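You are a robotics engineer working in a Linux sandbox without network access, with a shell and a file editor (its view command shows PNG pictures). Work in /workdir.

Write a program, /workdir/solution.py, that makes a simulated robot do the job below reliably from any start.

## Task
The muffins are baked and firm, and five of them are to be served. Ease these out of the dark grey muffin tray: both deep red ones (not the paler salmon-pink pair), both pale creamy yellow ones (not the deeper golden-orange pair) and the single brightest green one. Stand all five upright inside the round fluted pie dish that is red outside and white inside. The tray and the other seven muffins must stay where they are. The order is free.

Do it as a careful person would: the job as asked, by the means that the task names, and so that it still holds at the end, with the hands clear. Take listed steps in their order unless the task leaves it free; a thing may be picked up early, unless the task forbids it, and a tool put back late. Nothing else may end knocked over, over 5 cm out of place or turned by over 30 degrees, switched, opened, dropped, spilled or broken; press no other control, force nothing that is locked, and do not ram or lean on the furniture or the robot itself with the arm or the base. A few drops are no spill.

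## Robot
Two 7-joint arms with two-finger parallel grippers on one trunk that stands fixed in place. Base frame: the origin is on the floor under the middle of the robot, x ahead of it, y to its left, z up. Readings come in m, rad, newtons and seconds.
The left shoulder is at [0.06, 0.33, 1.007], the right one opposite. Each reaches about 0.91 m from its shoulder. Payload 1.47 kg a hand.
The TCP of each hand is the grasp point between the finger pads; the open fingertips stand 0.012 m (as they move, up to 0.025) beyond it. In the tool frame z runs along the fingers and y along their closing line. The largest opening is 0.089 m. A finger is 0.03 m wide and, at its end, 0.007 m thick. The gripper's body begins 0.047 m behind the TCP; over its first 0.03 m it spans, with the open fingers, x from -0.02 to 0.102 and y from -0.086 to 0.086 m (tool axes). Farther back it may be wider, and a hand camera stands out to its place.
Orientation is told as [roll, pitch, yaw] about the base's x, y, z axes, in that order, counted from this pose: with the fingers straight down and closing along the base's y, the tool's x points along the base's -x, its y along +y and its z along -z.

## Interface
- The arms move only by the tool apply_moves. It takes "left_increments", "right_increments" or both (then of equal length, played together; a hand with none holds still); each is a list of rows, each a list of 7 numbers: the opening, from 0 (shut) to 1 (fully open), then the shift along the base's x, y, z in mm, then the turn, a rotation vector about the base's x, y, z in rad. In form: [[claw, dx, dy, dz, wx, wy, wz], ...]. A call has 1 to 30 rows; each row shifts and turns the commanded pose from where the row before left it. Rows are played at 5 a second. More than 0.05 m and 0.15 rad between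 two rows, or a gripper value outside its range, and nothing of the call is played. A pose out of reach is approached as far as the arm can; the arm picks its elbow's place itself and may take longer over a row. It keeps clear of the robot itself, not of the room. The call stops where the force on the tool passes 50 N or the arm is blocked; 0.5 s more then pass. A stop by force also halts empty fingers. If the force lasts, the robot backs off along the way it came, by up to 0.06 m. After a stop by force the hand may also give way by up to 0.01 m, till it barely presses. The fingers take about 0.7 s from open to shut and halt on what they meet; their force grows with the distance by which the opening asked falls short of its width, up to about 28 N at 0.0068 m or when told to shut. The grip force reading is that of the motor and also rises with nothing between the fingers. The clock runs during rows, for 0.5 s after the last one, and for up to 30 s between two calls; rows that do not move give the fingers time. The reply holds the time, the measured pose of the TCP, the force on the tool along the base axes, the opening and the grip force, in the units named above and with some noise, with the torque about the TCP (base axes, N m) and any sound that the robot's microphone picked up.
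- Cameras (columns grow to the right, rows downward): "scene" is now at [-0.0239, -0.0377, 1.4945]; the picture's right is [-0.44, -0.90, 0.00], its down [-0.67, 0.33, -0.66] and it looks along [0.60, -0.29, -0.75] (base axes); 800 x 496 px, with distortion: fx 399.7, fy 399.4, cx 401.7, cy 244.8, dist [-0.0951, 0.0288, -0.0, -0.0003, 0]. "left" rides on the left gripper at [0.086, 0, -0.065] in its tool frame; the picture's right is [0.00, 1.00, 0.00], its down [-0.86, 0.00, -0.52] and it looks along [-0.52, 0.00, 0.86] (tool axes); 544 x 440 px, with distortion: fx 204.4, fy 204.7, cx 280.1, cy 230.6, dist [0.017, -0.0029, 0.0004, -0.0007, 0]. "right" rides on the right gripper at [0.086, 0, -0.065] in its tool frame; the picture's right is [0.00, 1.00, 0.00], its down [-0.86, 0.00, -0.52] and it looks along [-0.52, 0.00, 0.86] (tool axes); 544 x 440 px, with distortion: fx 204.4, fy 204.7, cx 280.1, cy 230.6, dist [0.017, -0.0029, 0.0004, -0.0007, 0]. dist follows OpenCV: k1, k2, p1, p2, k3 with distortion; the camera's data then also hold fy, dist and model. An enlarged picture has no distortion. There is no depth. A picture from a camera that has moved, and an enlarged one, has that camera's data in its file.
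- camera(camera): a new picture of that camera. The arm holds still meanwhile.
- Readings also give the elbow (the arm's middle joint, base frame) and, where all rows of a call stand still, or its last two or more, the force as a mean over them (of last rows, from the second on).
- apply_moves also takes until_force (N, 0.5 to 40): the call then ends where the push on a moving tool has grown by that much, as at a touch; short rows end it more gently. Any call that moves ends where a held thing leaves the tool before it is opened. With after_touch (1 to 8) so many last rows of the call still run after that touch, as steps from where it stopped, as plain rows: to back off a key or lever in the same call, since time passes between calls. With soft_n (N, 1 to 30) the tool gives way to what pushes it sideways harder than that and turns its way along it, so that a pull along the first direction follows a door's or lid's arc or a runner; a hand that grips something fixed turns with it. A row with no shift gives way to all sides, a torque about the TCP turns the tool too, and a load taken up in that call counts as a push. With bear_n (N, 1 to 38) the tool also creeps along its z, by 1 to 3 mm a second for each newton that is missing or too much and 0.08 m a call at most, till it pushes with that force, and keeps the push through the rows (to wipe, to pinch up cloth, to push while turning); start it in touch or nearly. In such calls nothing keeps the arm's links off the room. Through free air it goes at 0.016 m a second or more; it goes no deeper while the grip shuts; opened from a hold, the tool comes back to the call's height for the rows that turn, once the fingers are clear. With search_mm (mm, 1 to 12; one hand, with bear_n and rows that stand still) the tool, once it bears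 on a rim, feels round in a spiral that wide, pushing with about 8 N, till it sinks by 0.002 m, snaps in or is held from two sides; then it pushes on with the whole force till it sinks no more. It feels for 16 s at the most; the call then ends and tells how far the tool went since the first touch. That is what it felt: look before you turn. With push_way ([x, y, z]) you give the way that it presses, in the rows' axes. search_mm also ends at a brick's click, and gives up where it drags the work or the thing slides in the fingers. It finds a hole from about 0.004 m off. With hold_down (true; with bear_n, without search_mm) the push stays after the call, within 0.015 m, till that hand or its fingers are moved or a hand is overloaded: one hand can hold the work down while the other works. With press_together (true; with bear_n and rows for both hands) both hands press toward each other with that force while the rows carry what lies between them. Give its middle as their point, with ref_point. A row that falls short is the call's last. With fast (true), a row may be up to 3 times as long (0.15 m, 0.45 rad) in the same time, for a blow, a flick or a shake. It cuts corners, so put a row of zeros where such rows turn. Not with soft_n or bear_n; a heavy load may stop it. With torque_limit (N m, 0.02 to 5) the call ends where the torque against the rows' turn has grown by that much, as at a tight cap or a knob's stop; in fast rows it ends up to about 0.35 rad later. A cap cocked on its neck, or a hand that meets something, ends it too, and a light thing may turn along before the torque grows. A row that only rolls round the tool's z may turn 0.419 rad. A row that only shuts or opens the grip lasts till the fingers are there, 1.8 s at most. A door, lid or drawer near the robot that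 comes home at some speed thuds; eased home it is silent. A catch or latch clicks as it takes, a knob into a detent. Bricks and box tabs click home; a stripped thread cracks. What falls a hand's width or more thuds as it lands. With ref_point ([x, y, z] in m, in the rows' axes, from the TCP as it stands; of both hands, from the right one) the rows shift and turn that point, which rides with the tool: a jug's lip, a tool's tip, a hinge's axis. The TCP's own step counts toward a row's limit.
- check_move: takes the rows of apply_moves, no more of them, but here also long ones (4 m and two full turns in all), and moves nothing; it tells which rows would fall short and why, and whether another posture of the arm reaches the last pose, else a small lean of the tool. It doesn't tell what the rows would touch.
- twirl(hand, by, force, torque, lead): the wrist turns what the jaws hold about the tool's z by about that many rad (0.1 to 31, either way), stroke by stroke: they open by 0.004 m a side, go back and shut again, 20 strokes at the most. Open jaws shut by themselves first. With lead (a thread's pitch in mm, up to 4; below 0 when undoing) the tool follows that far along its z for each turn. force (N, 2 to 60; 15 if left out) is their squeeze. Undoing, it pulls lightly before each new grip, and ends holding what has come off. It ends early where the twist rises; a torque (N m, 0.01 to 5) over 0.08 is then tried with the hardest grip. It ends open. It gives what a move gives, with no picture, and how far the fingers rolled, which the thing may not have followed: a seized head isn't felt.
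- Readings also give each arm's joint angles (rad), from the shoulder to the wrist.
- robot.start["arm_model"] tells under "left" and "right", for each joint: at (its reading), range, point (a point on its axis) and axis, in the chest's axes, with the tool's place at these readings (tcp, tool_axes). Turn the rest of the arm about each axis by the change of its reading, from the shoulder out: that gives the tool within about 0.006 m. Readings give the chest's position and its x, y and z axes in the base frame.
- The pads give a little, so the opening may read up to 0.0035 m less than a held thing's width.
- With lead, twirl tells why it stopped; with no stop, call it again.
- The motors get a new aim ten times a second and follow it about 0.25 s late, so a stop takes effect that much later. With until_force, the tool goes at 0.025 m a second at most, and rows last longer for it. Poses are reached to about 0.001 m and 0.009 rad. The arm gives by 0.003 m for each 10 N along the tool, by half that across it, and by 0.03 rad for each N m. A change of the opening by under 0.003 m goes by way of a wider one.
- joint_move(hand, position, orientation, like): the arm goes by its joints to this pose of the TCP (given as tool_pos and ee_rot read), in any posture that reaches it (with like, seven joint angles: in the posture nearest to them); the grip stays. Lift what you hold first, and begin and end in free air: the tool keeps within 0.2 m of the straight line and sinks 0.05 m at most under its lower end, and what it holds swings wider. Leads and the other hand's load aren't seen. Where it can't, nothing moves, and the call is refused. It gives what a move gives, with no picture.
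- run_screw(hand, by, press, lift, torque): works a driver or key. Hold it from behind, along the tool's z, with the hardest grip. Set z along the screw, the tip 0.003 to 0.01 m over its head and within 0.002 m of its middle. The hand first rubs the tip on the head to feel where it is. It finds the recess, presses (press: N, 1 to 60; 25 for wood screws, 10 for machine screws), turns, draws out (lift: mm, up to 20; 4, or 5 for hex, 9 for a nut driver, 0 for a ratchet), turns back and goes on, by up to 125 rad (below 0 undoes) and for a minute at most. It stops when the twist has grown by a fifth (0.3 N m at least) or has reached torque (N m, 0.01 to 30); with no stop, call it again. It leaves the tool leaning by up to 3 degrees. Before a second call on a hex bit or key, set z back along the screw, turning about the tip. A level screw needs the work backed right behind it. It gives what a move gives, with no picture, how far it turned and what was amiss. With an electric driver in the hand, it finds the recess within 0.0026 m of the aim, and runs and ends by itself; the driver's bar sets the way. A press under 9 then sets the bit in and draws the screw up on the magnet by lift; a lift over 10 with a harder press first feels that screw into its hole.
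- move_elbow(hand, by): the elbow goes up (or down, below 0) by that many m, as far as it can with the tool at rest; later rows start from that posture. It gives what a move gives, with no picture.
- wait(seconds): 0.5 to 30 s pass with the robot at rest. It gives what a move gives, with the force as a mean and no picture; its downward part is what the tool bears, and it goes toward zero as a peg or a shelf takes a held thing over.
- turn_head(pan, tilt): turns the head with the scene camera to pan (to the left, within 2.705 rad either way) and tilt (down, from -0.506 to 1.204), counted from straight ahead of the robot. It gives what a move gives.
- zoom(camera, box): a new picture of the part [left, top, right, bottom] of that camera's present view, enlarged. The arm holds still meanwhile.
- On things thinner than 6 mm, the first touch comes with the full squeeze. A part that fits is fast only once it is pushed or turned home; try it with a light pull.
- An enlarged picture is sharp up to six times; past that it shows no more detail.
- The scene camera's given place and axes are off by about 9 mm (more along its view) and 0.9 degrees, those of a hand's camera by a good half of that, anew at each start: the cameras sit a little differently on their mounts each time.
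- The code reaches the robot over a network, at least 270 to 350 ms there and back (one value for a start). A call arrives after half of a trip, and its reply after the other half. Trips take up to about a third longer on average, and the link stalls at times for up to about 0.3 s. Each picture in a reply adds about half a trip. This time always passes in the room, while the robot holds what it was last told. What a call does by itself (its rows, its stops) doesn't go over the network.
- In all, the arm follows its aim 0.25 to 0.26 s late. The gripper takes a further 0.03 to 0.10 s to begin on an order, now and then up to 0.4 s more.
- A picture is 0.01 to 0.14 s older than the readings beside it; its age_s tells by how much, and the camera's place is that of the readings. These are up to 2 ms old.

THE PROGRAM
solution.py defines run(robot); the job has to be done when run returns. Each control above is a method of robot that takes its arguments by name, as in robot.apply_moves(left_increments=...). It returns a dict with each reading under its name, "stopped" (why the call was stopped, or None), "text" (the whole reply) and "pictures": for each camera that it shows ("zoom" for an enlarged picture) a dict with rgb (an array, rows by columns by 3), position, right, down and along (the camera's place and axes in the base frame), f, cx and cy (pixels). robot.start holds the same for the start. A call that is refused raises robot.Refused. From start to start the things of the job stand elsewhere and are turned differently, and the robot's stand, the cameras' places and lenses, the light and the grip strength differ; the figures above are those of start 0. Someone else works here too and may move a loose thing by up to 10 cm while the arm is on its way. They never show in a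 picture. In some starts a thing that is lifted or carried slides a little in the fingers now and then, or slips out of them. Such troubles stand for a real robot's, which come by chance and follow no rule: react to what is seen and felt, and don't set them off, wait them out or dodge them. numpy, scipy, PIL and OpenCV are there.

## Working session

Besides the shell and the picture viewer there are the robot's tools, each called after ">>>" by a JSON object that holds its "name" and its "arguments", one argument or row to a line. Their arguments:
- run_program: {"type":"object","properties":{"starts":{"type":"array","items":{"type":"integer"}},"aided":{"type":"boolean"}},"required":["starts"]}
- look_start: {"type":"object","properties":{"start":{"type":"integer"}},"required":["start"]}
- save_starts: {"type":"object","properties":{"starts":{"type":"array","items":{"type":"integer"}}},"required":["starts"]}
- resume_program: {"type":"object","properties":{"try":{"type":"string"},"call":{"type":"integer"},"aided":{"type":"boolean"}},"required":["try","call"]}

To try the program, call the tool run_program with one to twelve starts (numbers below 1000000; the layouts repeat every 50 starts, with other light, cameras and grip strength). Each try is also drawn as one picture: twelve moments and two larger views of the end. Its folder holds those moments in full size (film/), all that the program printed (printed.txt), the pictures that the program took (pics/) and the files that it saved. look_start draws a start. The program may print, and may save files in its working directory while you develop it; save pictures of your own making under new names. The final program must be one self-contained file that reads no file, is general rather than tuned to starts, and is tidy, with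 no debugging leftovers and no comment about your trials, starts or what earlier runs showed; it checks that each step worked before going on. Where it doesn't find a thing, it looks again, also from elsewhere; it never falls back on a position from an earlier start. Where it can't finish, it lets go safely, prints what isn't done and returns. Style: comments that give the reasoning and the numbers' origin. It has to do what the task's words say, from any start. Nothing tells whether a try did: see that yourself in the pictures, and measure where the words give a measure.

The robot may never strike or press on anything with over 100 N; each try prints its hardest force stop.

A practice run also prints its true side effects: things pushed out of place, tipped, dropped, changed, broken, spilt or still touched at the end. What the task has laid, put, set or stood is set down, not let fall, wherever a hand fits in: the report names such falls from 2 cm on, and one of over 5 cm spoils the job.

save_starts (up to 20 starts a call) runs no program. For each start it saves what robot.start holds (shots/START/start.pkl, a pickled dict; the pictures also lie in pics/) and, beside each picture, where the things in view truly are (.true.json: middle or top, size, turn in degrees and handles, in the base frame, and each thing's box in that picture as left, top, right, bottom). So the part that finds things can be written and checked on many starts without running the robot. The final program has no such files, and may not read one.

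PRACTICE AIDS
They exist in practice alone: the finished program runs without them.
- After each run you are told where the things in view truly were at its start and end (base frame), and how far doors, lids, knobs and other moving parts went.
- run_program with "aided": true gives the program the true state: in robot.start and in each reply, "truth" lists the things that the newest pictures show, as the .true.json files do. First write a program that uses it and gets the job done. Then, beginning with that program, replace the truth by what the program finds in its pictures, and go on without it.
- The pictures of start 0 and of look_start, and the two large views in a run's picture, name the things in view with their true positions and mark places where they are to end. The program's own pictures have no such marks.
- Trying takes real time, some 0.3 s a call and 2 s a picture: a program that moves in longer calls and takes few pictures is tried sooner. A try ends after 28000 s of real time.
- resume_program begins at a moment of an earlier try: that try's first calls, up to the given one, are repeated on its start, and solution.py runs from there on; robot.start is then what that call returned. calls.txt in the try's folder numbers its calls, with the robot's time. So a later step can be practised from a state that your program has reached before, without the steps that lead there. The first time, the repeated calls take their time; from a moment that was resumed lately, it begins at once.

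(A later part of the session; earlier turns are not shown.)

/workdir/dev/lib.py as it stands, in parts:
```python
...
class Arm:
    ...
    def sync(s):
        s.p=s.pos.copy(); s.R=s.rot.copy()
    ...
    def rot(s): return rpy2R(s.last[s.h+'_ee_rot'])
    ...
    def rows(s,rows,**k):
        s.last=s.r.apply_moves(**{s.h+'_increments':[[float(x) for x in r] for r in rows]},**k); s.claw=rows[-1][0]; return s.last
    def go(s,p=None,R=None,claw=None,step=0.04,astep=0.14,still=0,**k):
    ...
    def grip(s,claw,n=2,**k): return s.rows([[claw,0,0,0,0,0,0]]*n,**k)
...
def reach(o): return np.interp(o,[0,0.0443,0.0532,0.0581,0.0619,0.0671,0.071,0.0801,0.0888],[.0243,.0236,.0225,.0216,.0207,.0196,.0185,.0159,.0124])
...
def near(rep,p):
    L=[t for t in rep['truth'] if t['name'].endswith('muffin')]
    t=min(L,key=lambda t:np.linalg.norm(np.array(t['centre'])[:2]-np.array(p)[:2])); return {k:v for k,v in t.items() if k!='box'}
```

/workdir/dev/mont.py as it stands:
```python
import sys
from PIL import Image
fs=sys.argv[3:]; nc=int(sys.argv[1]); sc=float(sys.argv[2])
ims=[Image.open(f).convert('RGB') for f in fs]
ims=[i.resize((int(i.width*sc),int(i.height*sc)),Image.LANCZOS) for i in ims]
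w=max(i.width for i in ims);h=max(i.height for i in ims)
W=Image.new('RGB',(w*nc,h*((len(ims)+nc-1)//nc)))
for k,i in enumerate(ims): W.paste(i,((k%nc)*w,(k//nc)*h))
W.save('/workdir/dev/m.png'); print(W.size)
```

```bash
cd /workdir; d=$(ls -d runs/* | tail -1); cat $d/printed.txt; python3 dev/mont.py 3 1 $(ls $d/pics/*.png | grep -v 000_)
```

```text
over t 5.3 pos [0.5185, -0.2887, 1.0213] rot [0.0, 0.005, 0.78] F [0.6, 0.5, 0.2] T [-0.01, -0.02, 0.02] open 0.0688 gf 0.1 stop None []
  touch t 7.8 pos [0.5182, -0.2876, 1.0154] rot [0.0, 0.005, 0.78] F [0.3, 0.0, 1.3] T [-0.01, -0.03, 0.03] open 0.0688 gf 0.0 stop stopped in row 8 (right hand): the force on the tool changed by as much as was asked; the commanded pose now lies on the row's line, as far along as the tool got []
flat 0.9962794871794872
close 0.0650 t 9.3 pos [0.5189, -0.288, 1.0163] rot [0.002, -0.003, 0.789] F [-0.8, 0.4, 0.7] T [-0.03, -0.04, -0.02] open 0.0653 gf 0.3 stop None []
close 0.0615 t 11.3 pos [0.5198, -0.2889, 1.0181] rot [0.0, 0.002, 0.789] F [0.1, 0.0, 1.1] T [0.01, -0.03, -0.01] open 0.0613 gf 0.3 stop None []
close 0.0580 t 12.7 pos [0.5187, -0.2875, 1.018] rot [0.0, 0.002, 0.78] F [-0.3, -1.1, 2.2] T [0.0, -0.01, -0.01] open 0.0573 gf 0.4 stop None []
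{'name': 'yellow muffin', 'centre': [0.519, -0.287, 0.988], 'corners': [[0.548, -0.292, 0.995], [0.524, -0.259, 0.995], [0.491, -0.28, 0.995], [0.514, -0.316, 0.995]], 'top_z': 1.007}
lift 10 t 15.5 pos [0.5189, -0.2876, 1.0273] rot [0.0, 0.002, 0.78] F [0.1, 0.5, -0.6] T [-0.01, -0.01, 0.02] open 0.0573 gf 0.0 stop None []
{'name': 'yellow muffin', 'centre': [0.519, -0.287, 0.989], 'corners': [[0.548, -0.292, 0.996], [0.524, -0.258, 0.996], [0.491, -0.28, 0.996], [0.514, -0.316, 0.996]], 'top_z': 1.008}
lift 40 t 18.2 pos [0.5184, -0.2879, 1.0563] rot [0.0, 0.002, 0.78] F [0.5, 0.1, 0.0] T [0.02, 0.01, -0.01] open 0.0573 gf 0.1 stop None []
{'name': 'yellow muffin', 'centre': [0.519, -0.287, 0.989], 'corners': [[0.548, -0.292, 0.996], [0.524, -0.258, 0.996], [0.491, -0.28, 0.996], [0.514, -0.316, 0.996]], 'top_z': 1.008}
down t 21.8 pos [0.5183, -0.2876, 1.021] rot [0.0, 0.002, 0.782] F [-0.6, -0.8, -0.4] T [-0.02, 0.0, 0.02] open 0.0573 gf 0.1 stop None []
over t 29.5 pos [0.4355, -0.2885, 1.0225] rot [0.0, 0.0, 0.789] F [0.0, 0.0, 0.6] T [-0.02, 0.01, -0.03] open 0.0692 gf 0.0 stop None []
  touch t 32.1 pos [0.4356, -0.2867, 1.0156] rot [0.0, 0.0, 0.789] F [0.2, 0.1, 1.2] T [-0.03, 0.02, 0.01] open 0.0692 gf 0.4 stop stopped in row 9 (right hand): the force on the tool changed by as much as was asked; the commanded pose now lies on the row's line, as far along as the tool got []
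flat 0.9965923076923078
close 0.0650 t 33.6 pos [0.4359, -0.2881, 1.0172] rot [0.0, 0.0, 0.789] F [0.1, 0.2, 1.6] T [0.01, 0.01, 0.0] open 0.0646 gf 0.5 stop None []
close 0.0615 t 35.0 pos [0.4361, -0.288, 1.0181] rot [0.0, 0.0, 0.78] F [-0.2, 0.7, 0.4] T [-0.01, -0.01, 0.0] open 0.0613 gf 0.0 stop None []
close 0.0580 t 36.5 pos [0.4361, -0.288, 1.0184] rot [0.0, 0.0, 0.78] F [-0.1, 0.0, 0.5] T [0.02, -0.01, -0.01] open 0.0584 gf 0.0 stop None []
close 0.0545 t 38.0 pos [0.4361, -0.288, 1.0188] rot [0.0, 0.0, 0.789] F [-0.8, 0.7, 2.1] T [0.0, 0.03, -0.02] open 0.0544 gf 0.1 stop None []
close 0.0510 t 39.4 pos [0.4361, -0.2881, 1.0179] rot [0.0, 0.0, 0.787] F [-0.1, 0.2, 1.1] T [0.01, 0.01, 0.01] open 0.0504 gf 0.8 stop None []
{'name': 'red muffin', 'centre': [0.436, -0.288, 0.987], 'corners': [[0.467, -0.283, 0.994], [0.434, -0.259, 0.994], [0.407, -0.291, 0.994], [0.439, -0.317, 0.994]], 'top_z': 1.005}
lift 10 t 42.2 pos [0.4357, -0.2881, 1.0279] rot [0.0, 0.0, 0.789] F [-0.8, 0.2, -0.5] T [-0.02, 0.02, 0.01] open 0.0504 gf 0.0 stop None []
{'name': 'red muffin', 'centre': [0.436, -0.288, 0.989], 'corners': [[0.467, -0.283, 0.995], [0.433, -0.258, 0.995], [0.407, -0.291, 0.995], [0.439, -0.317, 0.995]], 'top_z': 1.006}
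lift 40 t 45.0 pos [0.4357, -0.2877, 1.0583] rot [0.0, 0.0, 0.789] F [-0.9, 0.1, -0.5] T [-0.03, -0.02, 0.0] open 0.0504 gf 0.1 stop None []
{'name': 'red muffin', 'centre': [0.436, -0.288, 0.989], 'corners': [[0.467, -0.283, 0.995], [0.433, -0.258, 0.995], [0.407, -0.291, 0.995], [0.439, -0.317, 0.995]], 'top_z': 1.006}
down t 48.6 pos [0.4357, -0.2874, 1.0224] rot [0.0, 0.0, 0.789] F [-0.4, 0.5, 0.4] T [-0.02, 0.01, -0.01] open 0.0504 gf 0.0 stop None []
over t 55.7 pos [0.517, -0.3683, 1.0571] rot [-0.024, -0.005, 0.789] F [-0.2, -0.3, -0.7] T [-0.03, 0.0, 0.0] open 0.0693 gf 0.1 stop stopped in row 2 (right hand): the arm was blocked (forearm on something outside); the commanded pose is now the measured one []
  touch t 59.0 pos [0.5173, -0.3672, 1.0505] rot [-0.033, -0.007, 0.79] F [0.7, -0.4, 0.0] T [0.01, 0.03, -0.02] open 0.0693 gf 0.1 stop stopped in row 12 (right hand): the arm was blocked (forearm on something outside); the commanded pose is now the measured one []
flat 1.0315205128205127
close 0.0650 t 60.6 pos [0.5178, -0.3712, 1.05] rot [0.007, 0.0, 0.783] F [0.4, 0.3, 0.7] T [0.01, 0.01, -0.01] open 0.0652 gf 0.0 stop None []
close 0.0615 t 62.1 pos [0.5178, -0.3712, 1.05] rot [0.007, 0.0, 0.783] F [-0.5, -0.3, 0.8] T [0.0, 0.01, -0.03] open 0.0613 gf 0.2 stop None []
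close 0.0580 t 63.8 pos [0.5175, -0.3725, 1.0518] rot [0.005, 0.002, 0.777] F [0.3, 0.0, 0.1] T [0.04, 0.05, -0.03] open 0.0584 gf 0.0 stop None []
close 0.0545 t 65.3 pos [0.5175, -0.3725, 1.0518] rot [0.005, 0.002, 0.777] F [0.2, 0.4, 0.0] T [0.01, 0.02, 0.02] open 0.0545 gf 0.0 stop None []
{'name': 'bright green muffin', 'centre': [0.54, -0.353, 0.989], 'corners': [[0.569, -0.352, 0.996], [0.537, -0.323, 0.996], [0.511, -0.353, 0.996], [0.541, -0.381, 0.996]], 'top_z': 1.007}
lift 10 t 68.1 pos [0.5179, -0.3714, 1.0612] rot [0.005, 0.002, 0.777] F [0.1, 0.4, -0.5] T [0.02, 0.0, 0.0] open 0.0545 gf 0.1 stop None []
{'name': 'bright green muffin', 'centre': [0.54, -0.353, 0.989], 'corners': [[0.569, -0.352, 0.996], [0.537, -0.323, 0.996], [0.511, -0.353, 0.996], [0.541, -0.381, 0.996]], 'top_z': 1.007}
lift 40 t 71.1 pos [0.518, -0.3706, 1.0907] rot [0.005, 0.0, 0.777] F [0.3, -0.6, 0.5] T [0.01, -0.01, 0.01] open 0.0545 gf 0.1 stop None []
{'name': 'bright green muffin', 'centre': [0.54, -0.353, 0.989], 'corners': [[0.569, -0.352, 0.996], [0.537, -0.323, 0.996], [0.511, -0.353, 0.996], [0.541, -0.381, 0.996]], 'top_z': 1.007}
down t 74.7 pos [0.5184, -0.3716, 1.0562] rot [0.005, 0.002, 0.778] F [-0.8, 0.0, -0.9] T [0.0, 0.01, -0.02] open 0.0545 gf 0.0 stop None []
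(1632, 1320)
```

View /workdir/dev/m.png

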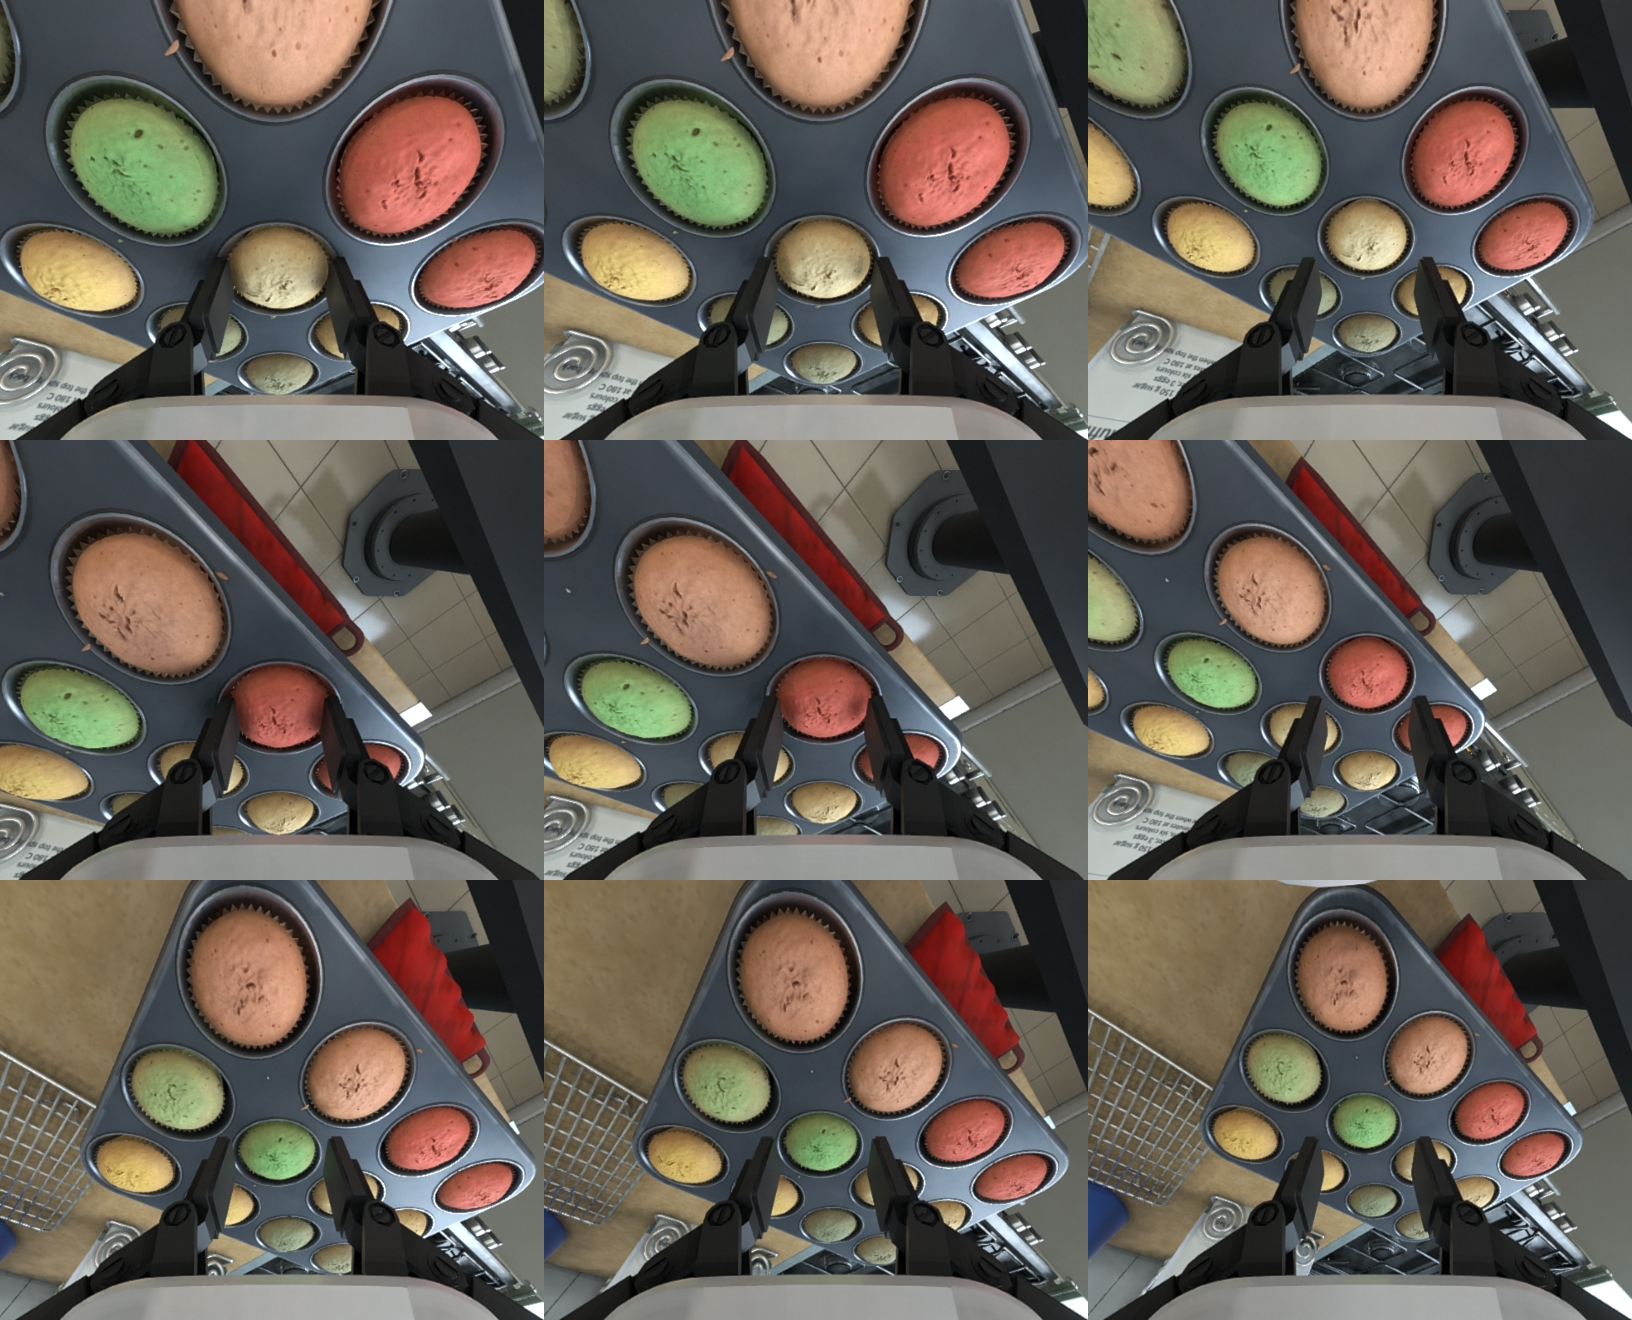

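View /workdir/runs/005_start7/film.png

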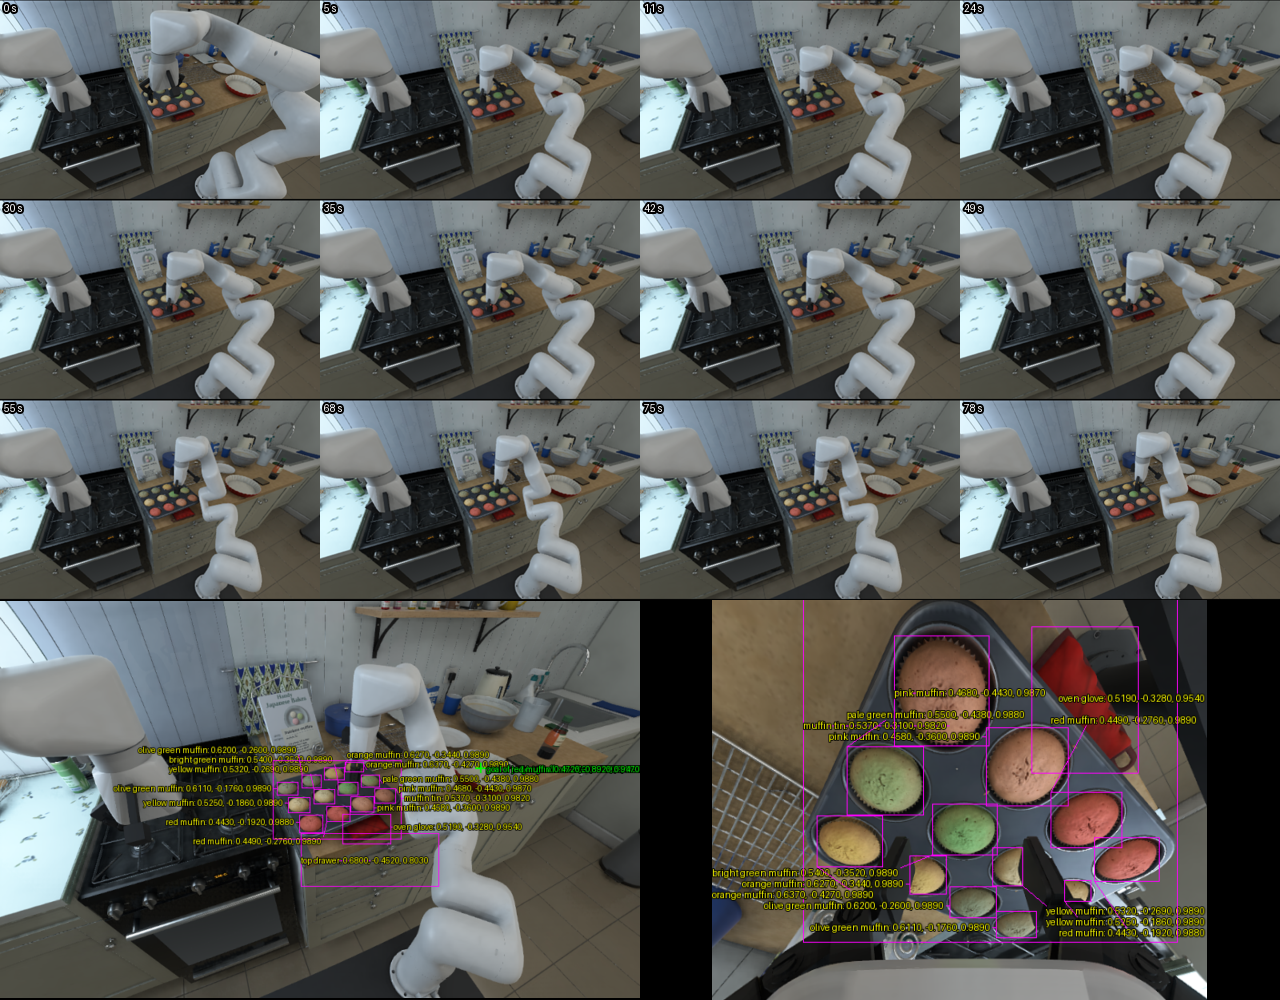

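```bash
cd /workdir; cat >> dev/lib.py <<'E'
def lean(psi,th):
    return Rot.from_euler('z',psi,degrees=True).as_matrix()@Rot.from_euler('y',-th,degrees=True).as_matrix()@np.diag([1.,-1.,-1.])
def corner(o): return np.array([-0.015,0,reach(o)])
def cpos(a): return a.pos+a.rot@corner(a.opening)
def sh(a,tag=''):
    l=a.last;h=a.h
    print('%-10s'%tag,'t',l['clock'],'cor',np.round(cpos(a),4),'F',l[h+'_wrist_force'],'open',l[h+'_opening'],'gf',l[h+'_gripper_force'],'elb',np.round(l[h+'_elbow'],2),(l['stopped'] or '')[:70])
def goc(a,c,R,o,**k): return a.go(np.array(c)-R@corner(o),R,claw=min(1,o/0.0888),**k)
def touch(a,depth=0.03,f=2.5,step=1.0):
    n=int(round(depth*1000/step))
    while n>0:
        k=min(n,30); n-=k
        r=a.rows([[a.claw,0,0,-step,0,0,0]]*k,until_force=f)
        if r['stopped']: break
    sh(a,' touch')
E
cat > dev/e4.py <<'E'
def run(robot):
    a=Arm(robot)
    a.go([0.47,-0.3,1.15],lean(110,0)); sh(a)
    a.go([0.47,-0.3,1.15],lean(45,0)); sh(a); print(a.last['right_joint angles'])
    for th in [15,30,45]:
        R=lean(45,th)
        goc(a,[0.4775,-0.33,1.04],R,0.0); goc(a,[0.4775,-0.33,1.005],R,0.0,still=2); sh(a,'th%d'%th); print(a.last['right_joint angles'])
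        touch(a,0.015)
        goc(a,[0.4775,-0.33,1.04],R,0.0)
    R=lean(45,35)
    x,y=0.519,-0.288
    for o in [0.07,0.064,0.060,0.056]:
        goc(a,[x,y,1.02],R,o,still=2); goc(a,[x,y,1.003],R,o,still=2); sh(a,'o %.3f'%o)
        touch(a,0.015,f=4)
        r=robot.zoom(camera='right',box=[170,170,390,350]); print(near(r,(x,y)))
        a.grip(0.55,3); sh(a,'shut')
        a.rows([[a.claw,0,0,2,0,0,0]]*5+[[a.claw,0,0,0,0,0,0]]*2); sh(a,'lift 10')
        r=robot.zoom(camera='right',box=[170,170,390,350]); print(near(r,(x,y)))
        a.rows([[a.claw,0,0,-2,0,0,0]]*3)
        a.grip(0.78,3)
        goc(a,[x,y,1.02],R,0.07)
    goc(a,[x,y,1.1],R,0.07)
E
cat dev/lib.py dev/e4.py > solution.py
```

```text
(no output)
```

>>> {"name": "run_program", "arguments": {
  "starts": [7],
  "aided": true
}}

```text
start 7: the program ran to its end; ended at 92 s after 55 calls; force stops 0; side effects: none; picture: runs/006_start7/film.png
truly, at the start (base frame, m): bright green muffin middle [0.519, -0.372, 0.989]; pie dish top [0.472, -0.892, 0.947], turned 92.0 degrees; yellow muffin middle [0.519, -0.288, 0.989]; yellow muffin middle [0.519, -0.205, 0.989]; red muffin middle [0.436, -0.288, 0.989]; red muffin middle [0.436, -0.204, 0.988]; pink muffin middle [0.436, -0.372, 0.989]; muffin tin middle [0.519, -0.33, 0.982], turned -90.0 degrees; olive green muffin middle [0.603, -0.205, 0.989]; oven glove middle [0.519, -0.329, 0.954], turned 0.0 degrees; olive green muffin middle [0.603, -0.288, 0.989]; pink muffin middle [0.435, -0.454, 0.987]; cooker oven dial middle [0.477, 0.15, 0.825], turned to 0.0 degrees (shut 0.0, open 260.0); cooker back right knob middle [0.477, 0.015, 0.825], turned to 0.0 degrees (shut 0.0, open 160.0); orange muffin middle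 [0.603, -0.372, 0.989]; pale green muffin middle [0.519, -0.455, 0.988]
truly, at the end (base frame, m): bright green muffin middle [0.518, -0.372, 0.989]; pie dish top [0.472, -0.892, 0.947], turned 92.0 degrees; yellow muffin middle [0.518, -0.286, 0.989]; yellow muffin middle [0.518, -0.204, 0.989]; red muffin middle [0.435, -0.287, 0.989]; red muffin middle [0.434, -0.203, 0.988]; muffin tin middle [0.519, -0.33, 0.982], turned -90.0 degrees; olive green muffin middle [0.602, -0.287, 0.989]; olive green muffin middle [0.603, -0.204, 0.989]; orange muffin middle [0.602, -0.371, 0.989]; oven glove middle [0.519, -0.329, 0.954], turned 0.0 degrees; pink muffin middle [0.435, -0.371, 0.989]; pale green muffin middle [0.518, -0.454, 0.988]; orange muffin middle [0.602, -0.455, 0.989]; pink muffin middle [0.434, -0.454, 0.987]; cooker oven dial middle [0.477, 0.15, 0.825], turned to 0.0 degrees (shut 0.0, open 260.0)
truly, parts that move: cooker oven dial turns from 0 (shut) to 260 (open) degrees: 0 at the start, 0 to 0 on the way, 0 at the end; cooker back right knob turns from 0 (shut) to 160 (open) degrees: 0 at the start, 0 to 0 on the way, 0 at the end; cooker front right knob turns from 0 (shut) to 160 (open) degrees: 0 at the start, 0 to 0 on the way, 0 at the end; top drawer slides from 0 (shut) to 615 (open) mm: 0 at the start, 0 to 0 on the way, 0 at the end
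183 -0.2888  0.9953] F [-0.7, -0.1, 1.3] open 0.0644 gf 0.0 elb [ 0.01 -0.43  1.29] stopped in row 12 (right hand): the force on the tool changed by as mu
{'name': 'yellow muffin', 'centre': [0.518, -0.286, 0.987], 'corners': [[0.547, -0.29, 0.994], [0.522, -0.257, 0.994], [0.49, -0.28, 0.994], [0.513, -0.315, 0.994]], 'top_z': 1.006}
shut       t 51.4 cor [ 0.519  -0.2874  0.9938] F [-0.7, 0.6, 1.7] open 0.0492 gf 0.5 elb [ 0.02 -0.43  1.29] 
lift 10    t 53.6 cor [ 0.5197 -0.2871  1.0024] F [0.0, -0.3, -0.1] open 0.0489 gf 0.1 elb [ 0.02 -0.42  1.28] 
{'name': 'yellow muffin', 'centre': [0.519, -0.287, 0.989], 'corners': [[0.548, -0.29, 0.996], [0.523, -0.258, 0.996], [0.491, -0.281, 0.996], [0.514, -0.316, 0.996]], 'top_z': 1.008}
o 0.060    t 61.3 cor [ 0.5189 -0.2875  1.0016] F [0.0, -0.6, 0.0] open 0.0596 gf 0.0 elb [ 0.01 -0.43  1.29] 
 touch     t 64.5 cor [ 0.518  -0.2872  0.994 ] F [-1.3, 0.1, 1.6] open 0.0599 gf 0.1 elb [ 0.02 -0.42  1.29] stopped in row 12 (right hand): the force on the tool changed by as mu
{'name': 'yellow muffin', 'centre': [0.518, -0.287, 0.986], 'corners': [[0.547, -0.29, 0.993], [0.523, -0.258, 0.993], [0.49, -0.281, 0.993], [0.514, -0.316, 0.993]], 'top_z': 1.005}
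shut       t 66.7 cor [ 0.5192 -0.2857  0.9933] F [0.2, -0.1, 1.9] open 0.0492 gf 1.0 elb [ 0.02 -0.42  1.29] 
lift 10    t 69.0 cor [ 0.5189 -0.2857  1.0024] F [0.2, 0.4, 0.6] open 0.049 gf 0.1 elb [ 0.01 -0.43  1.28] 
{'name': 'yellow muffin', 'centre': [0.518, -0.286, 0.989], 'corners': [[0.547, -0.289, 0.996], [0.522, -0.257, 0.996], [0.49, -0.28, 0.996], [0.514, -0.315, 0.996]], 'top_z': 1.007}
o 0.056    t 77.3 cor [ 0.518  -0.2883  1.0029] F [-0.2, 0.2, -0.9] open 0.056 gf 0.2 elb [ 0.01 -0.42  1.28] 
 touch     t 80.6 cor [ 0.5185 -0.2879  0.9941] F [0.8, -0.8, 0.6] open 0.056 gf 0.1 elb [ 0.01 -0.43  1.29] stopped in row 12 (right hand): the force on the tool changed by as mu
{'name': 'yellow muffin', 'centre': [0.518, -0.286, 0.987], 'corners': [[0.547, -0.289, 0.994], [0.522, -0.257, 0.994], [0.49, -0.28, 0.994], [0.513, -0.315, 0.994]], 'top_z': 1.006}
shut       t 82.8 cor [ 0.5188 -0.2873  0.9941] F [-0.4, 1.0, 0.7] open 0.0492 gf 1.0 elb [ 0.01 -0.42  1.28] 
lift 10    t 85.0 cor [ 0.5194 -0.2873  1.0037] F [1.2, 0.0, -0.5] open 0.049 gf 0.1 elb [ 0.01 -0.43  1.28] 
{'name': 'yellow muffin', 'centre': [0.518, -0.286, 0.989], 'corners': [[0.547, -0.289, 0.996], [0.522, -0.257, 0.996], [0.49, -0.28, 0.996], [0.514, -0.315, 0.996]], 'top_z': 1.008}
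```

```bash
cd /workdir; d=$(ls -d runs/* | tail -1); cat $d/printed.txt; python3 dev/mont.py 4 0.75 $(ls $d/pics/*.png | grep -v 000_)
```

```text
           t 2.6 cor [ 0.4753 -0.3145  1.1387] F [0.7, 0.2, -0.4] open 0.0888 gf 0.0 elb [ 0.06 -0.37  1.3 ] 
           t 5.3 cor [ 0.4593 -0.311   1.1365] F [0.3, -0.8, 0.0] open 0.0888 gf 0.1 elb [ 0.06 -0.36  1.3 ] 
[0.651, -0.223, -0.489, 1.723, -0.105, 1.614, -0.616]
th15       t 8.2 cor [ 0.4788 -0.331   1.0045] F [0.3, 0.3, -0.4] open 0.0001 gf 21.6 elb [ 0.02 -0.4   1.29] 
[0.644, -0.407, -0.628, 2.238, -0.072, 1.045, -0.719]
 touch     t 11.8 cor [ 0.4785 -0.3289  0.9967] F [0.4, 0.3, 0.6] open 0.0001 gf 21.5 elb [ 0.02 -0.4   1.29] stopped in row 14 (right hand): the force on the tool changed by as mu
th30       t 15.8 cor [ 0.475  -0.3305  1.0053] F [-0.2, -0.3, 0.5] open 0.0001 gf 22.1 elb [-0.03 -0.44  1.27] 
[0.62, -0.604, -0.695, 2.429, 0.016, 0.834, -0.84]
 touch     t 18.8 cor [ 0.4764 -0.33    0.9967] F [-0.5, -0.5, 1.1] open 0.0001 gf 21.1 elb [-0.02 -0.43  1.27] stopped in row 11 (right hand): the force on the tool changed by as mu
th45       t 22.7 cor [ 0.4768 -0.3314  1.0054] F [-0.6, -0.2, -0.6] open 0.0001 gf 22.0 elb [-0.06 -0.47  1.24] 
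[0.648, -0.785, -0.82, 2.597, 0.108, 0.618, -1.009]
 touch     t 25.9 cor [ 0.4785 -0.3311  0.9964] F [-1.0, 0.0, 0.2] open 0.0001 gf 21.1 elb [-0.06 -0.47  1.24] stopped in row 12 (right hand): the force on the tool changed by as mu
o 0.070    t 30.3 cor [ 0.5175 -0.2882  1.0033] F [-0.3, 0.9, -0.5] open 0.0703 gf 0.1 elb [ 0.01 -0.43  1.29] 
 touch     t 33.1 cor [ 0.5188 -0.2876  0.9956] F [-0.9, 0.2, 1.0] open 0.0703 gf 0.6 elb [ 0.02 -0.43  1.29] stopped in row 9 (right hand): the force on the tool changed by as muc
{'name': 'yellow muffin', 'centre': [0.519, -0.288, 0.988], 'corners': [[0.548, -0.293, 0.995], [0.524, -0.259, 0.995], [0.491, -0.281, 0.995], [0.513, -0.317, 0.995]], 'top_z': 1.006}
shut       t 35.5 cor [ 0.5203 -0.2848  0.9925] F [-0.1, -1.1, 1.2] open 0.0477 gf 1.3 elb [ 0.01 -0.43  1.28] 
lift 10    t 37.7 cor [ 0.5202 -0.2853  1.0022] F [0.1, -0.6, 0.4] open 0.0485 gf 0.1 elb [ 0.01 -0.43  1.29] 
{'name': 'yellow muffin', 'centre': [0.517, -0.286, 0.989], 'corners': [[0.547, -0.29, 0.996], [0.522, -0.257, 0.996], [0.49, -0.28, 0.996], [0.513, -0.315, 0.996]], 'top_z': 1.007}
o 0.064    t 45.8 cor [ 0.5191 -0.2885  1.0027] F [-0.4, -1.5, 0.3] open 0.0641 gf 0.1 elb [ 0.01 -0.43  1.28] 
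 touch     t 49.0 cor [ 0.5183 -0.2888  0.9953] F [-0.7, -0.1, 1.3] open 0.0644 gf 0.0 elb [ 0.01 -0.43  1.29] stopped in row 12 (right hand): the force on the tool changed by as mu
{'name': 'yellow muffin', 'centre': [0.518, -0.286, 0.987], 'corners': [[0.547, -0.29, 0.994], [0.522, -0.257, 0.994], [0.49, -0.28, 0.994], [0.513, -0.315, 0.994]], 'top_z': 1.006}
shut       t 51.4 cor [ 0.519  -0.2874  0.9938] F [-0.7, 0.6, 1.7] open 0.0492 gf 0.5 elb [ 0.02 -0.43  1.29] 
lift 10    t 53.6 cor [ 0.5197 -0.2871  1.0024] F [0.0, -0.3, -0.1] open 0.0489 gf 0.1 elb [ 0.02 -0.42  1.28] 
{'name': 'yellow muffin', 'centre': [0.519, -0.287, 0.989], 'corners': [[0.548, -0.29, 0.996], [0.523, -0.258, 0.996], [0.491, -0.281, 0.996], [0.514, -0.316, 0.996]], 'top_z': 1.008}
o 0.060    t 61.3 cor [ 0.5189 -0.2875  1.0016] F [0.0, -0.6, 0.0] open 0.0596 gf 0.0 elb [ 0.01 -0.43  1.29] 
 touch     t 64.5 cor [ 0.518  -0.2872  0.994 ] F [-1.3, 0.1, 1.6] open 0.0599 gf 0.1 elb [ 0.02 -0.42  1.29] stopped in row 12 (right hand): the force on the tool changed by as mu
{'name': 'yellow muffin', 'centre': [0.518, -0.287, 0.986], 'corners': [[0.547, -0.29, 0.993], [0.523, -0.258, 0.993], [0.49, -0.281, 0.993], [0.514, -0.316, 0.993]], 'top_z': 1.005}
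shut       t 66.7 cor [ 0.5192 -0.2857  0.9933] F [0.2, -0.1, 1.9] open 0.0492 gf 1.0 elb [ 0.02 -0.42  1.29] 
lift 10    t 69.0 cor [ 0.5189 -0.2857  1.0024] F [0.2, 0.4, 0.6] open 0.049 gf 0.1 elb [ 0.01 -0.43  1.28] 
{'name': 'yellow muffin', 'centre': [0.518, -0.286, 0.989], 'corners': [[0.547, -0.289, 0.996], [0.522, -0.257, 0.996], [0.49, -0.28, 0.996], [0.514, -0.315, 0.996]], 'top_z': 1.007}
o 0.056    t 77.3 cor [ 0.518  -0.2883  1.0029] F [-0.2, 0.2, -0.9] open 0.056 gf 0.2 elb [ 0.01 -0.42  1.28] 
 touch     t 80.6 cor [ 0.5185 -0.2879  0.9941] F [0.8, -0.8, 0.6] open 0.056 gf 0.1 elb [ 0.01 -0.43  1.29] stopped in row 12 (right hand): the force on the tool changed by as mu
{'name': 'yellow muffin', 'centre': [0.518, -0.286, 0.987], 'corners': [[0.547, -0.289, 0.994], [0.522, -0.257, 0.994], [0.49, -0.28, 0.994], [0.513, -0.315, 0.994]], 'top_z': 1.006}
shut       t 82.8 cor [ 0.5188 -0.2873  0.9941] F [-0.4, 1.0, 0.7] open 0.0492 gf 1.0 elb [ 0.01 -0.42  1.28] 
lift 10    t 85.0 cor [ 0.5194 -0.2873  1.0037] F [1.2, 0.0, -0.5] open 0.049 gf 0.1 elb [ 0.01 -0.43  1.28] 
{'name': 'yellow muffin', 'centre': [0.518, -0.286, 0.989], 'corners': [[0.547, -0.289, 0.996], [0.522, -0.257, 0.996], [0.49, -0.28, 0.996], [0.514, -0.315, 0.996]], 'top_z': 1.008}
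(1632, 662)
```

View /workdir/dev/m.png

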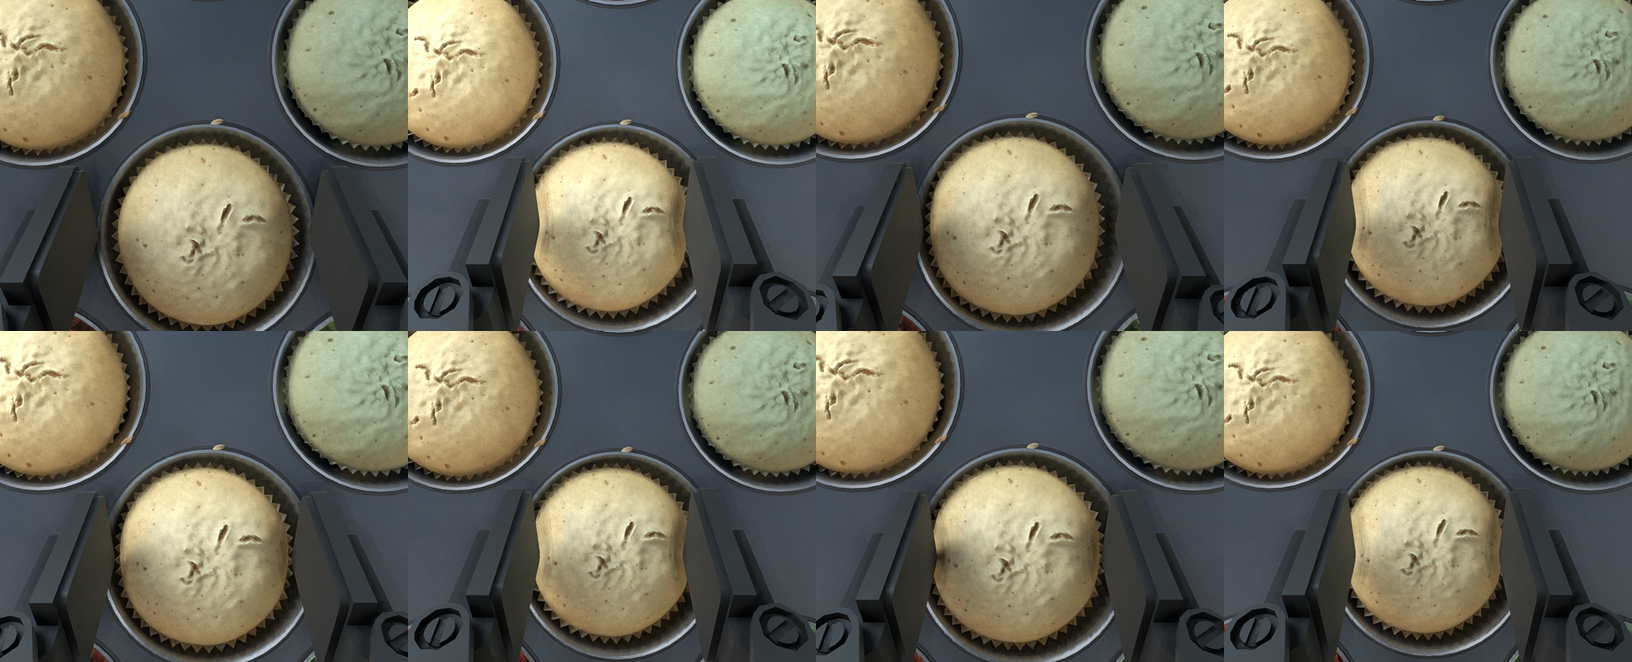

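```bash
cd /workdir; cat >> dev/lib.py <<'E'
def path(a,R,pts,still=2,**k):
    """pts: list of (corner xyz, opening), one row each"""
    a.sync(); p=a.p; rows=[]
    for c,o in pts:
        q=np.array(c)-R@corner(o); rows.append([o/0.0888,*((q-p)*1000),0,0,0]); p=q
    return a.rows(rows+[[rows[-1][0],0,0,0,0,0,0]]*still,**k)
def st(a,xy):
    t=near(a.last,xy); tin=[u for u in a.last['truth'] if u['name']=='muffin tin']
    print('      ',t['name'],t['centre'],'rimz',[c[2] for c in t.get('corners',[])],'top',t.get('top_z'),'tin',[(u['centre'],u.get('tilt')) for u in tin])
E
cat > dev/e5.py <<'E'
def run(robot):
    a=Arm(robot)
    a.go([0.47,-0.3,1.15],lean(110,0))
    a.go([0.47,-0.3,1.15],lean(45,20))
    robot.camera(camera='right')
    V=[((0.519,-0.288),40,[(0.996,0.062),(0.993,0.058),(0.990,0.054),(0.987,0.050),(0.987,0.046)]),
       ((0.519,-0.372),40,[(0.996,0.062),(0.993,0.056),(0.990,0.056),(0.987,0.052),(0.984,0.048),(0.984,0.044),(0.984,0.040)]),
       ((0.436,-0.288),0,[(0.996,0.062),(0.995,0.054),(0.993,0.050),(0.990,0.046),(0.988,0.042),(0.988,0.038)])]
    for (x,y),th,seq in V:
        R=lean(45,th)
        goc(a,[x,y,1.04],R,0.064); goc(a,[x,y,1.002],R,0.064,still=2); sh(a,'over')
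        for z,o in seq:
            path(a,R,[([x,y,z],o)],still=3); sh(a,'%.3f %.3f'%(z,o)); st(a,(x,y))
        r=robot.zoom(camera='right',box=[170,170,390,350])
        a.rows([[a.claw,0,0,2,0,0,0]]*7+[[a.claw,0,0,0,0,0,0]]*2); sh(a,'lift 14'); st(a,(x,y))
        a.rows([[a.claw,0,0,5,0,0,0]]*6+[[a.claw,0,0,0,0,0,0]]*2); sh(a,'lift 44'); st(a,(x,y))
        r=robot.zoom(camera='right',box=[170,170,390,350]); st(a,(x,y))
        a.rows([[a.claw,0,0,-5,0,0,0]]*7)
        a.grip(0.72,3)
        goc(a,[x,y,1.04],R,0.064)
E
cat dev/lib.py dev/e5.py > solution.py
```

```text
(no output)
```

>>> {"name": "run_program", "arguments": {
  "starts": [7],
  "aided": true
}}

```text
start 7: the program ran to its end; ended at 81 s after 48 calls; force stops 0; side effects: none; picture: runs/007_start7/film.png
truly, at the start (base frame, m): bright green muffin middle [0.519, -0.372, 0.989]; pie dish top [0.472, -0.892, 0.947], turned 92.0 degrees; yellow muffin middle [0.519, -0.288, 0.989]; yellow muffin middle [0.519, -0.205, 0.989]; red muffin middle [0.436, -0.288, 0.989]; red muffin middle [0.436, -0.204, 0.988]; pink muffin middle [0.436, -0.372, 0.989]; muffin tin middle [0.519, -0.33, 0.982], turned -90.0 degrees; olive green muffin middle [0.603, -0.205, 0.989]; oven glove middle [0.519, -0.329, 0.954], turned 0.0 degrees; olive green muffin middle [0.603, -0.288, 0.989]; pink muffin middle [0.435, -0.454, 0.987]; cooker oven dial middle [0.477, 0.15, 0.825], turned to 0.0 degrees (shut 0.0, open 260.0); cooker back right knob middle [0.477, 0.015, 0.825], turned to 0.0 degrees (shut 0.0, open 160.0); orange muffin middle [0.603, -0.372, 0.989]; pale green muffin middle [0.519, -0.455, 0.988]
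truly, at the end (base frame, m): bright green muffin middle [0.516, -0.373, 0.989]; yellow muffin middle [0.518, -0.287, 0.989]; yellow muffin middle [0.518, -0.204, 0.989]; red muffin middle [0.436, -0.289, 0.988]; red muffin middle [0.435, -0.203, 0.988]; muffin tin middle [0.518, -0.329, 0.982], turned -91.0 degrees; pink muffin middle [0.433, -0.37, 0.989]; oven glove middle [0.519, -0.329, 0.954], turned 0.0 degrees; olive green muffin middle [0.601, -0.288, 0.989]; olive green muffin middle [0.602, -0.205, 0.989]; pink muffin middle [0.432, -0.453, 0.987]; orange muffin middle [0.601, -0.372, 0.989]; pale green muffin middle [0.517, -0.454, 0.988]; orange muffin middle [0.6, -0.456, 0.989]; cooker front right knob middle [0.477, -0.075, 0.825], turned to 0.0 degrees (shut 0.0, open 160.0); cooker oven dial middle [0.477, 0.15, 0.825], turned to 0.0 degrees (shut 0.0, open 260.0)
truly, parts that move: cooker oven dial turns from 0 (shut) to 260 (open) degrees: 0 at the start, 0 to 0 on the way, 0 at the end; cooker back right knob turns from 0 (shut) to 160 (open) degrees: 0 at the start, 0 to 0 on the way, 0 at the end; cooker front right knob turns from 0 (shut) to 160 (open) degrees: 0 at the start, 0 to 0 on the way, 0 at the end; top drawer slides from 0 (shut) to 615 (open) mm: 0 at the start, 0 to 0 on the way, 0 at the end
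0)]
lift 44    t 49.8 cor [ 0.5188 -0.373   1.0262] F [-0.2, -0.8, -0.5] open 0.0398 gf 2.2 elb [-0.01 -0.45  1.27] 
       bright green muffin [0.519, -0.373, 1.024] rimz [1.027, 1.033, 1.028, 1.028] top 1.042 tin [([0.519, -0.33, 0.982], 0)]
       bright green muffin [0.519, -0.373, 1.024] rimz [1.027, 1.033, 1.028, 1.028] top 1.042 tin [([0.519, -0.33, 0.982], 0)]
over       t 59.0 cor [ 0.4364 -0.2876  1.0017] F [0.4, -1.0, 0.4] open 0.0642 gf 0.1 elb [ 0.03 -0.37  1.3 ] 
0.996 0.062 t 60.6 cor [ 0.4362 -0.2884  0.9966] F [0.1, -0.4, 0.9] open 0.0625 gf 0.2 elb [ 0.03 -0.37  1.3 ] 
       red muffin [0.435, -0.288, 0.988] rimz [0.994, 0.995, 0.995, 0.995] top 1.006 tin [([0.518, -0.33, 0.982], 0)]
0.995 0.054 t 62.5 cor [ 0.4354 -0.2882  0.9946] F [0.5, 0.2, 1.2] open 0.0544 gf 0.5 elb [ 0.03 -0.38  1.3 ] 
       red muffin [0.435, -0.288, 0.986] rimz [0.993, 0.993, 0.993, 0.993] top 1.004 tin [([0.518, -0.33, 0.98], 0)]
0.993 0.050 t 64.2 cor [ 0.4369 -0.2879  0.9939] F [0.4, 0.1, 2.2] open 0.05 gf 0.0 elb [ 0.03 -0.37  1.3 ] 
       red muffin [0.437, -0.289, 0.985] rimz [0.991, 0.992, 0.992, 0.992] top 1.003 tin [([0.518, -0.33, 0.979], 0)]
0.990 0.046 t 65.8 cor [ 0.436  -0.2877  0.9924] F [1.7, 0.0, 4.0] open 0.0453 gf 1.7 elb [ 0.03 -0.37  1.3 ] 
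       red muffin [0.436, -0.288, 0.984] rimz [0.99, 0.99, 0.991, 0.991] top 1.002 tin [([0.518, -0.33, 0.978], 0)]
0.988 0.042 t 67.5 cor [ 0.4361 -0.2881  0.9902] F [-0.4, 0.6, 8.1] open 0.0425 gf 2.6 elb [ 0.03 -0.37  1.3 ] 
       red muffin [0.436, -0.289, 0.982] rimz [0.988, 0.988, 0.989, 0.989] top 0.999 tin [([0.518, -0.33, 0.976], 0)]
0.988 0.038 t 69.1 cor [ 0.4368 -0.2886  0.9898] F [-0.6, -1.8, 10.5] open 0.039 gf 4.8 elb [ 0.03 -0.37  1.3 ] 
       red muffin [0.436, -0.289, 0.981] rimz [0.987, 0.987, 0.988, 0.988] top 0.999 tin [([0.518, -0.33, 0.975], 0)]
lift 14    t 72.3 cor [ 0.4352 -0.2886  0.9977] F [0.2, 0.3, 1.2] open 0.0381 gf 2.0 elb [ 0.03 -0.37  1.3 ] 
       red muffin [0.435, -0.289, 0.988] rimz [0.994, 0.995, 0.995, 0.995] top 1.006 tin [([0.518, -0.33, 0.982], 0)]
lift 44    t 73.8 cor [ 0.4354 -0.2892  1.0067] F [0.3, -1.0, 0.6] open 0.0374 gf 0.1 elb [ 0.03 -0.37  1.3 ] stopped in row 4 (right hand): the held thing left the tool; the comma
       red muffin [0.435, -0.289, 0.989] rimz [0.995, 0.996, 0.996, 0.995] top 1.006 tin [([0.518, -0.33, 0.982], 0)]
       red muffin [0.435, -0.289, 0.989] rimz [0.995, 0.996, 0.996, 0.995] top 1.006 tin [([0.518, -0.33, 0.982], 0)]
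```

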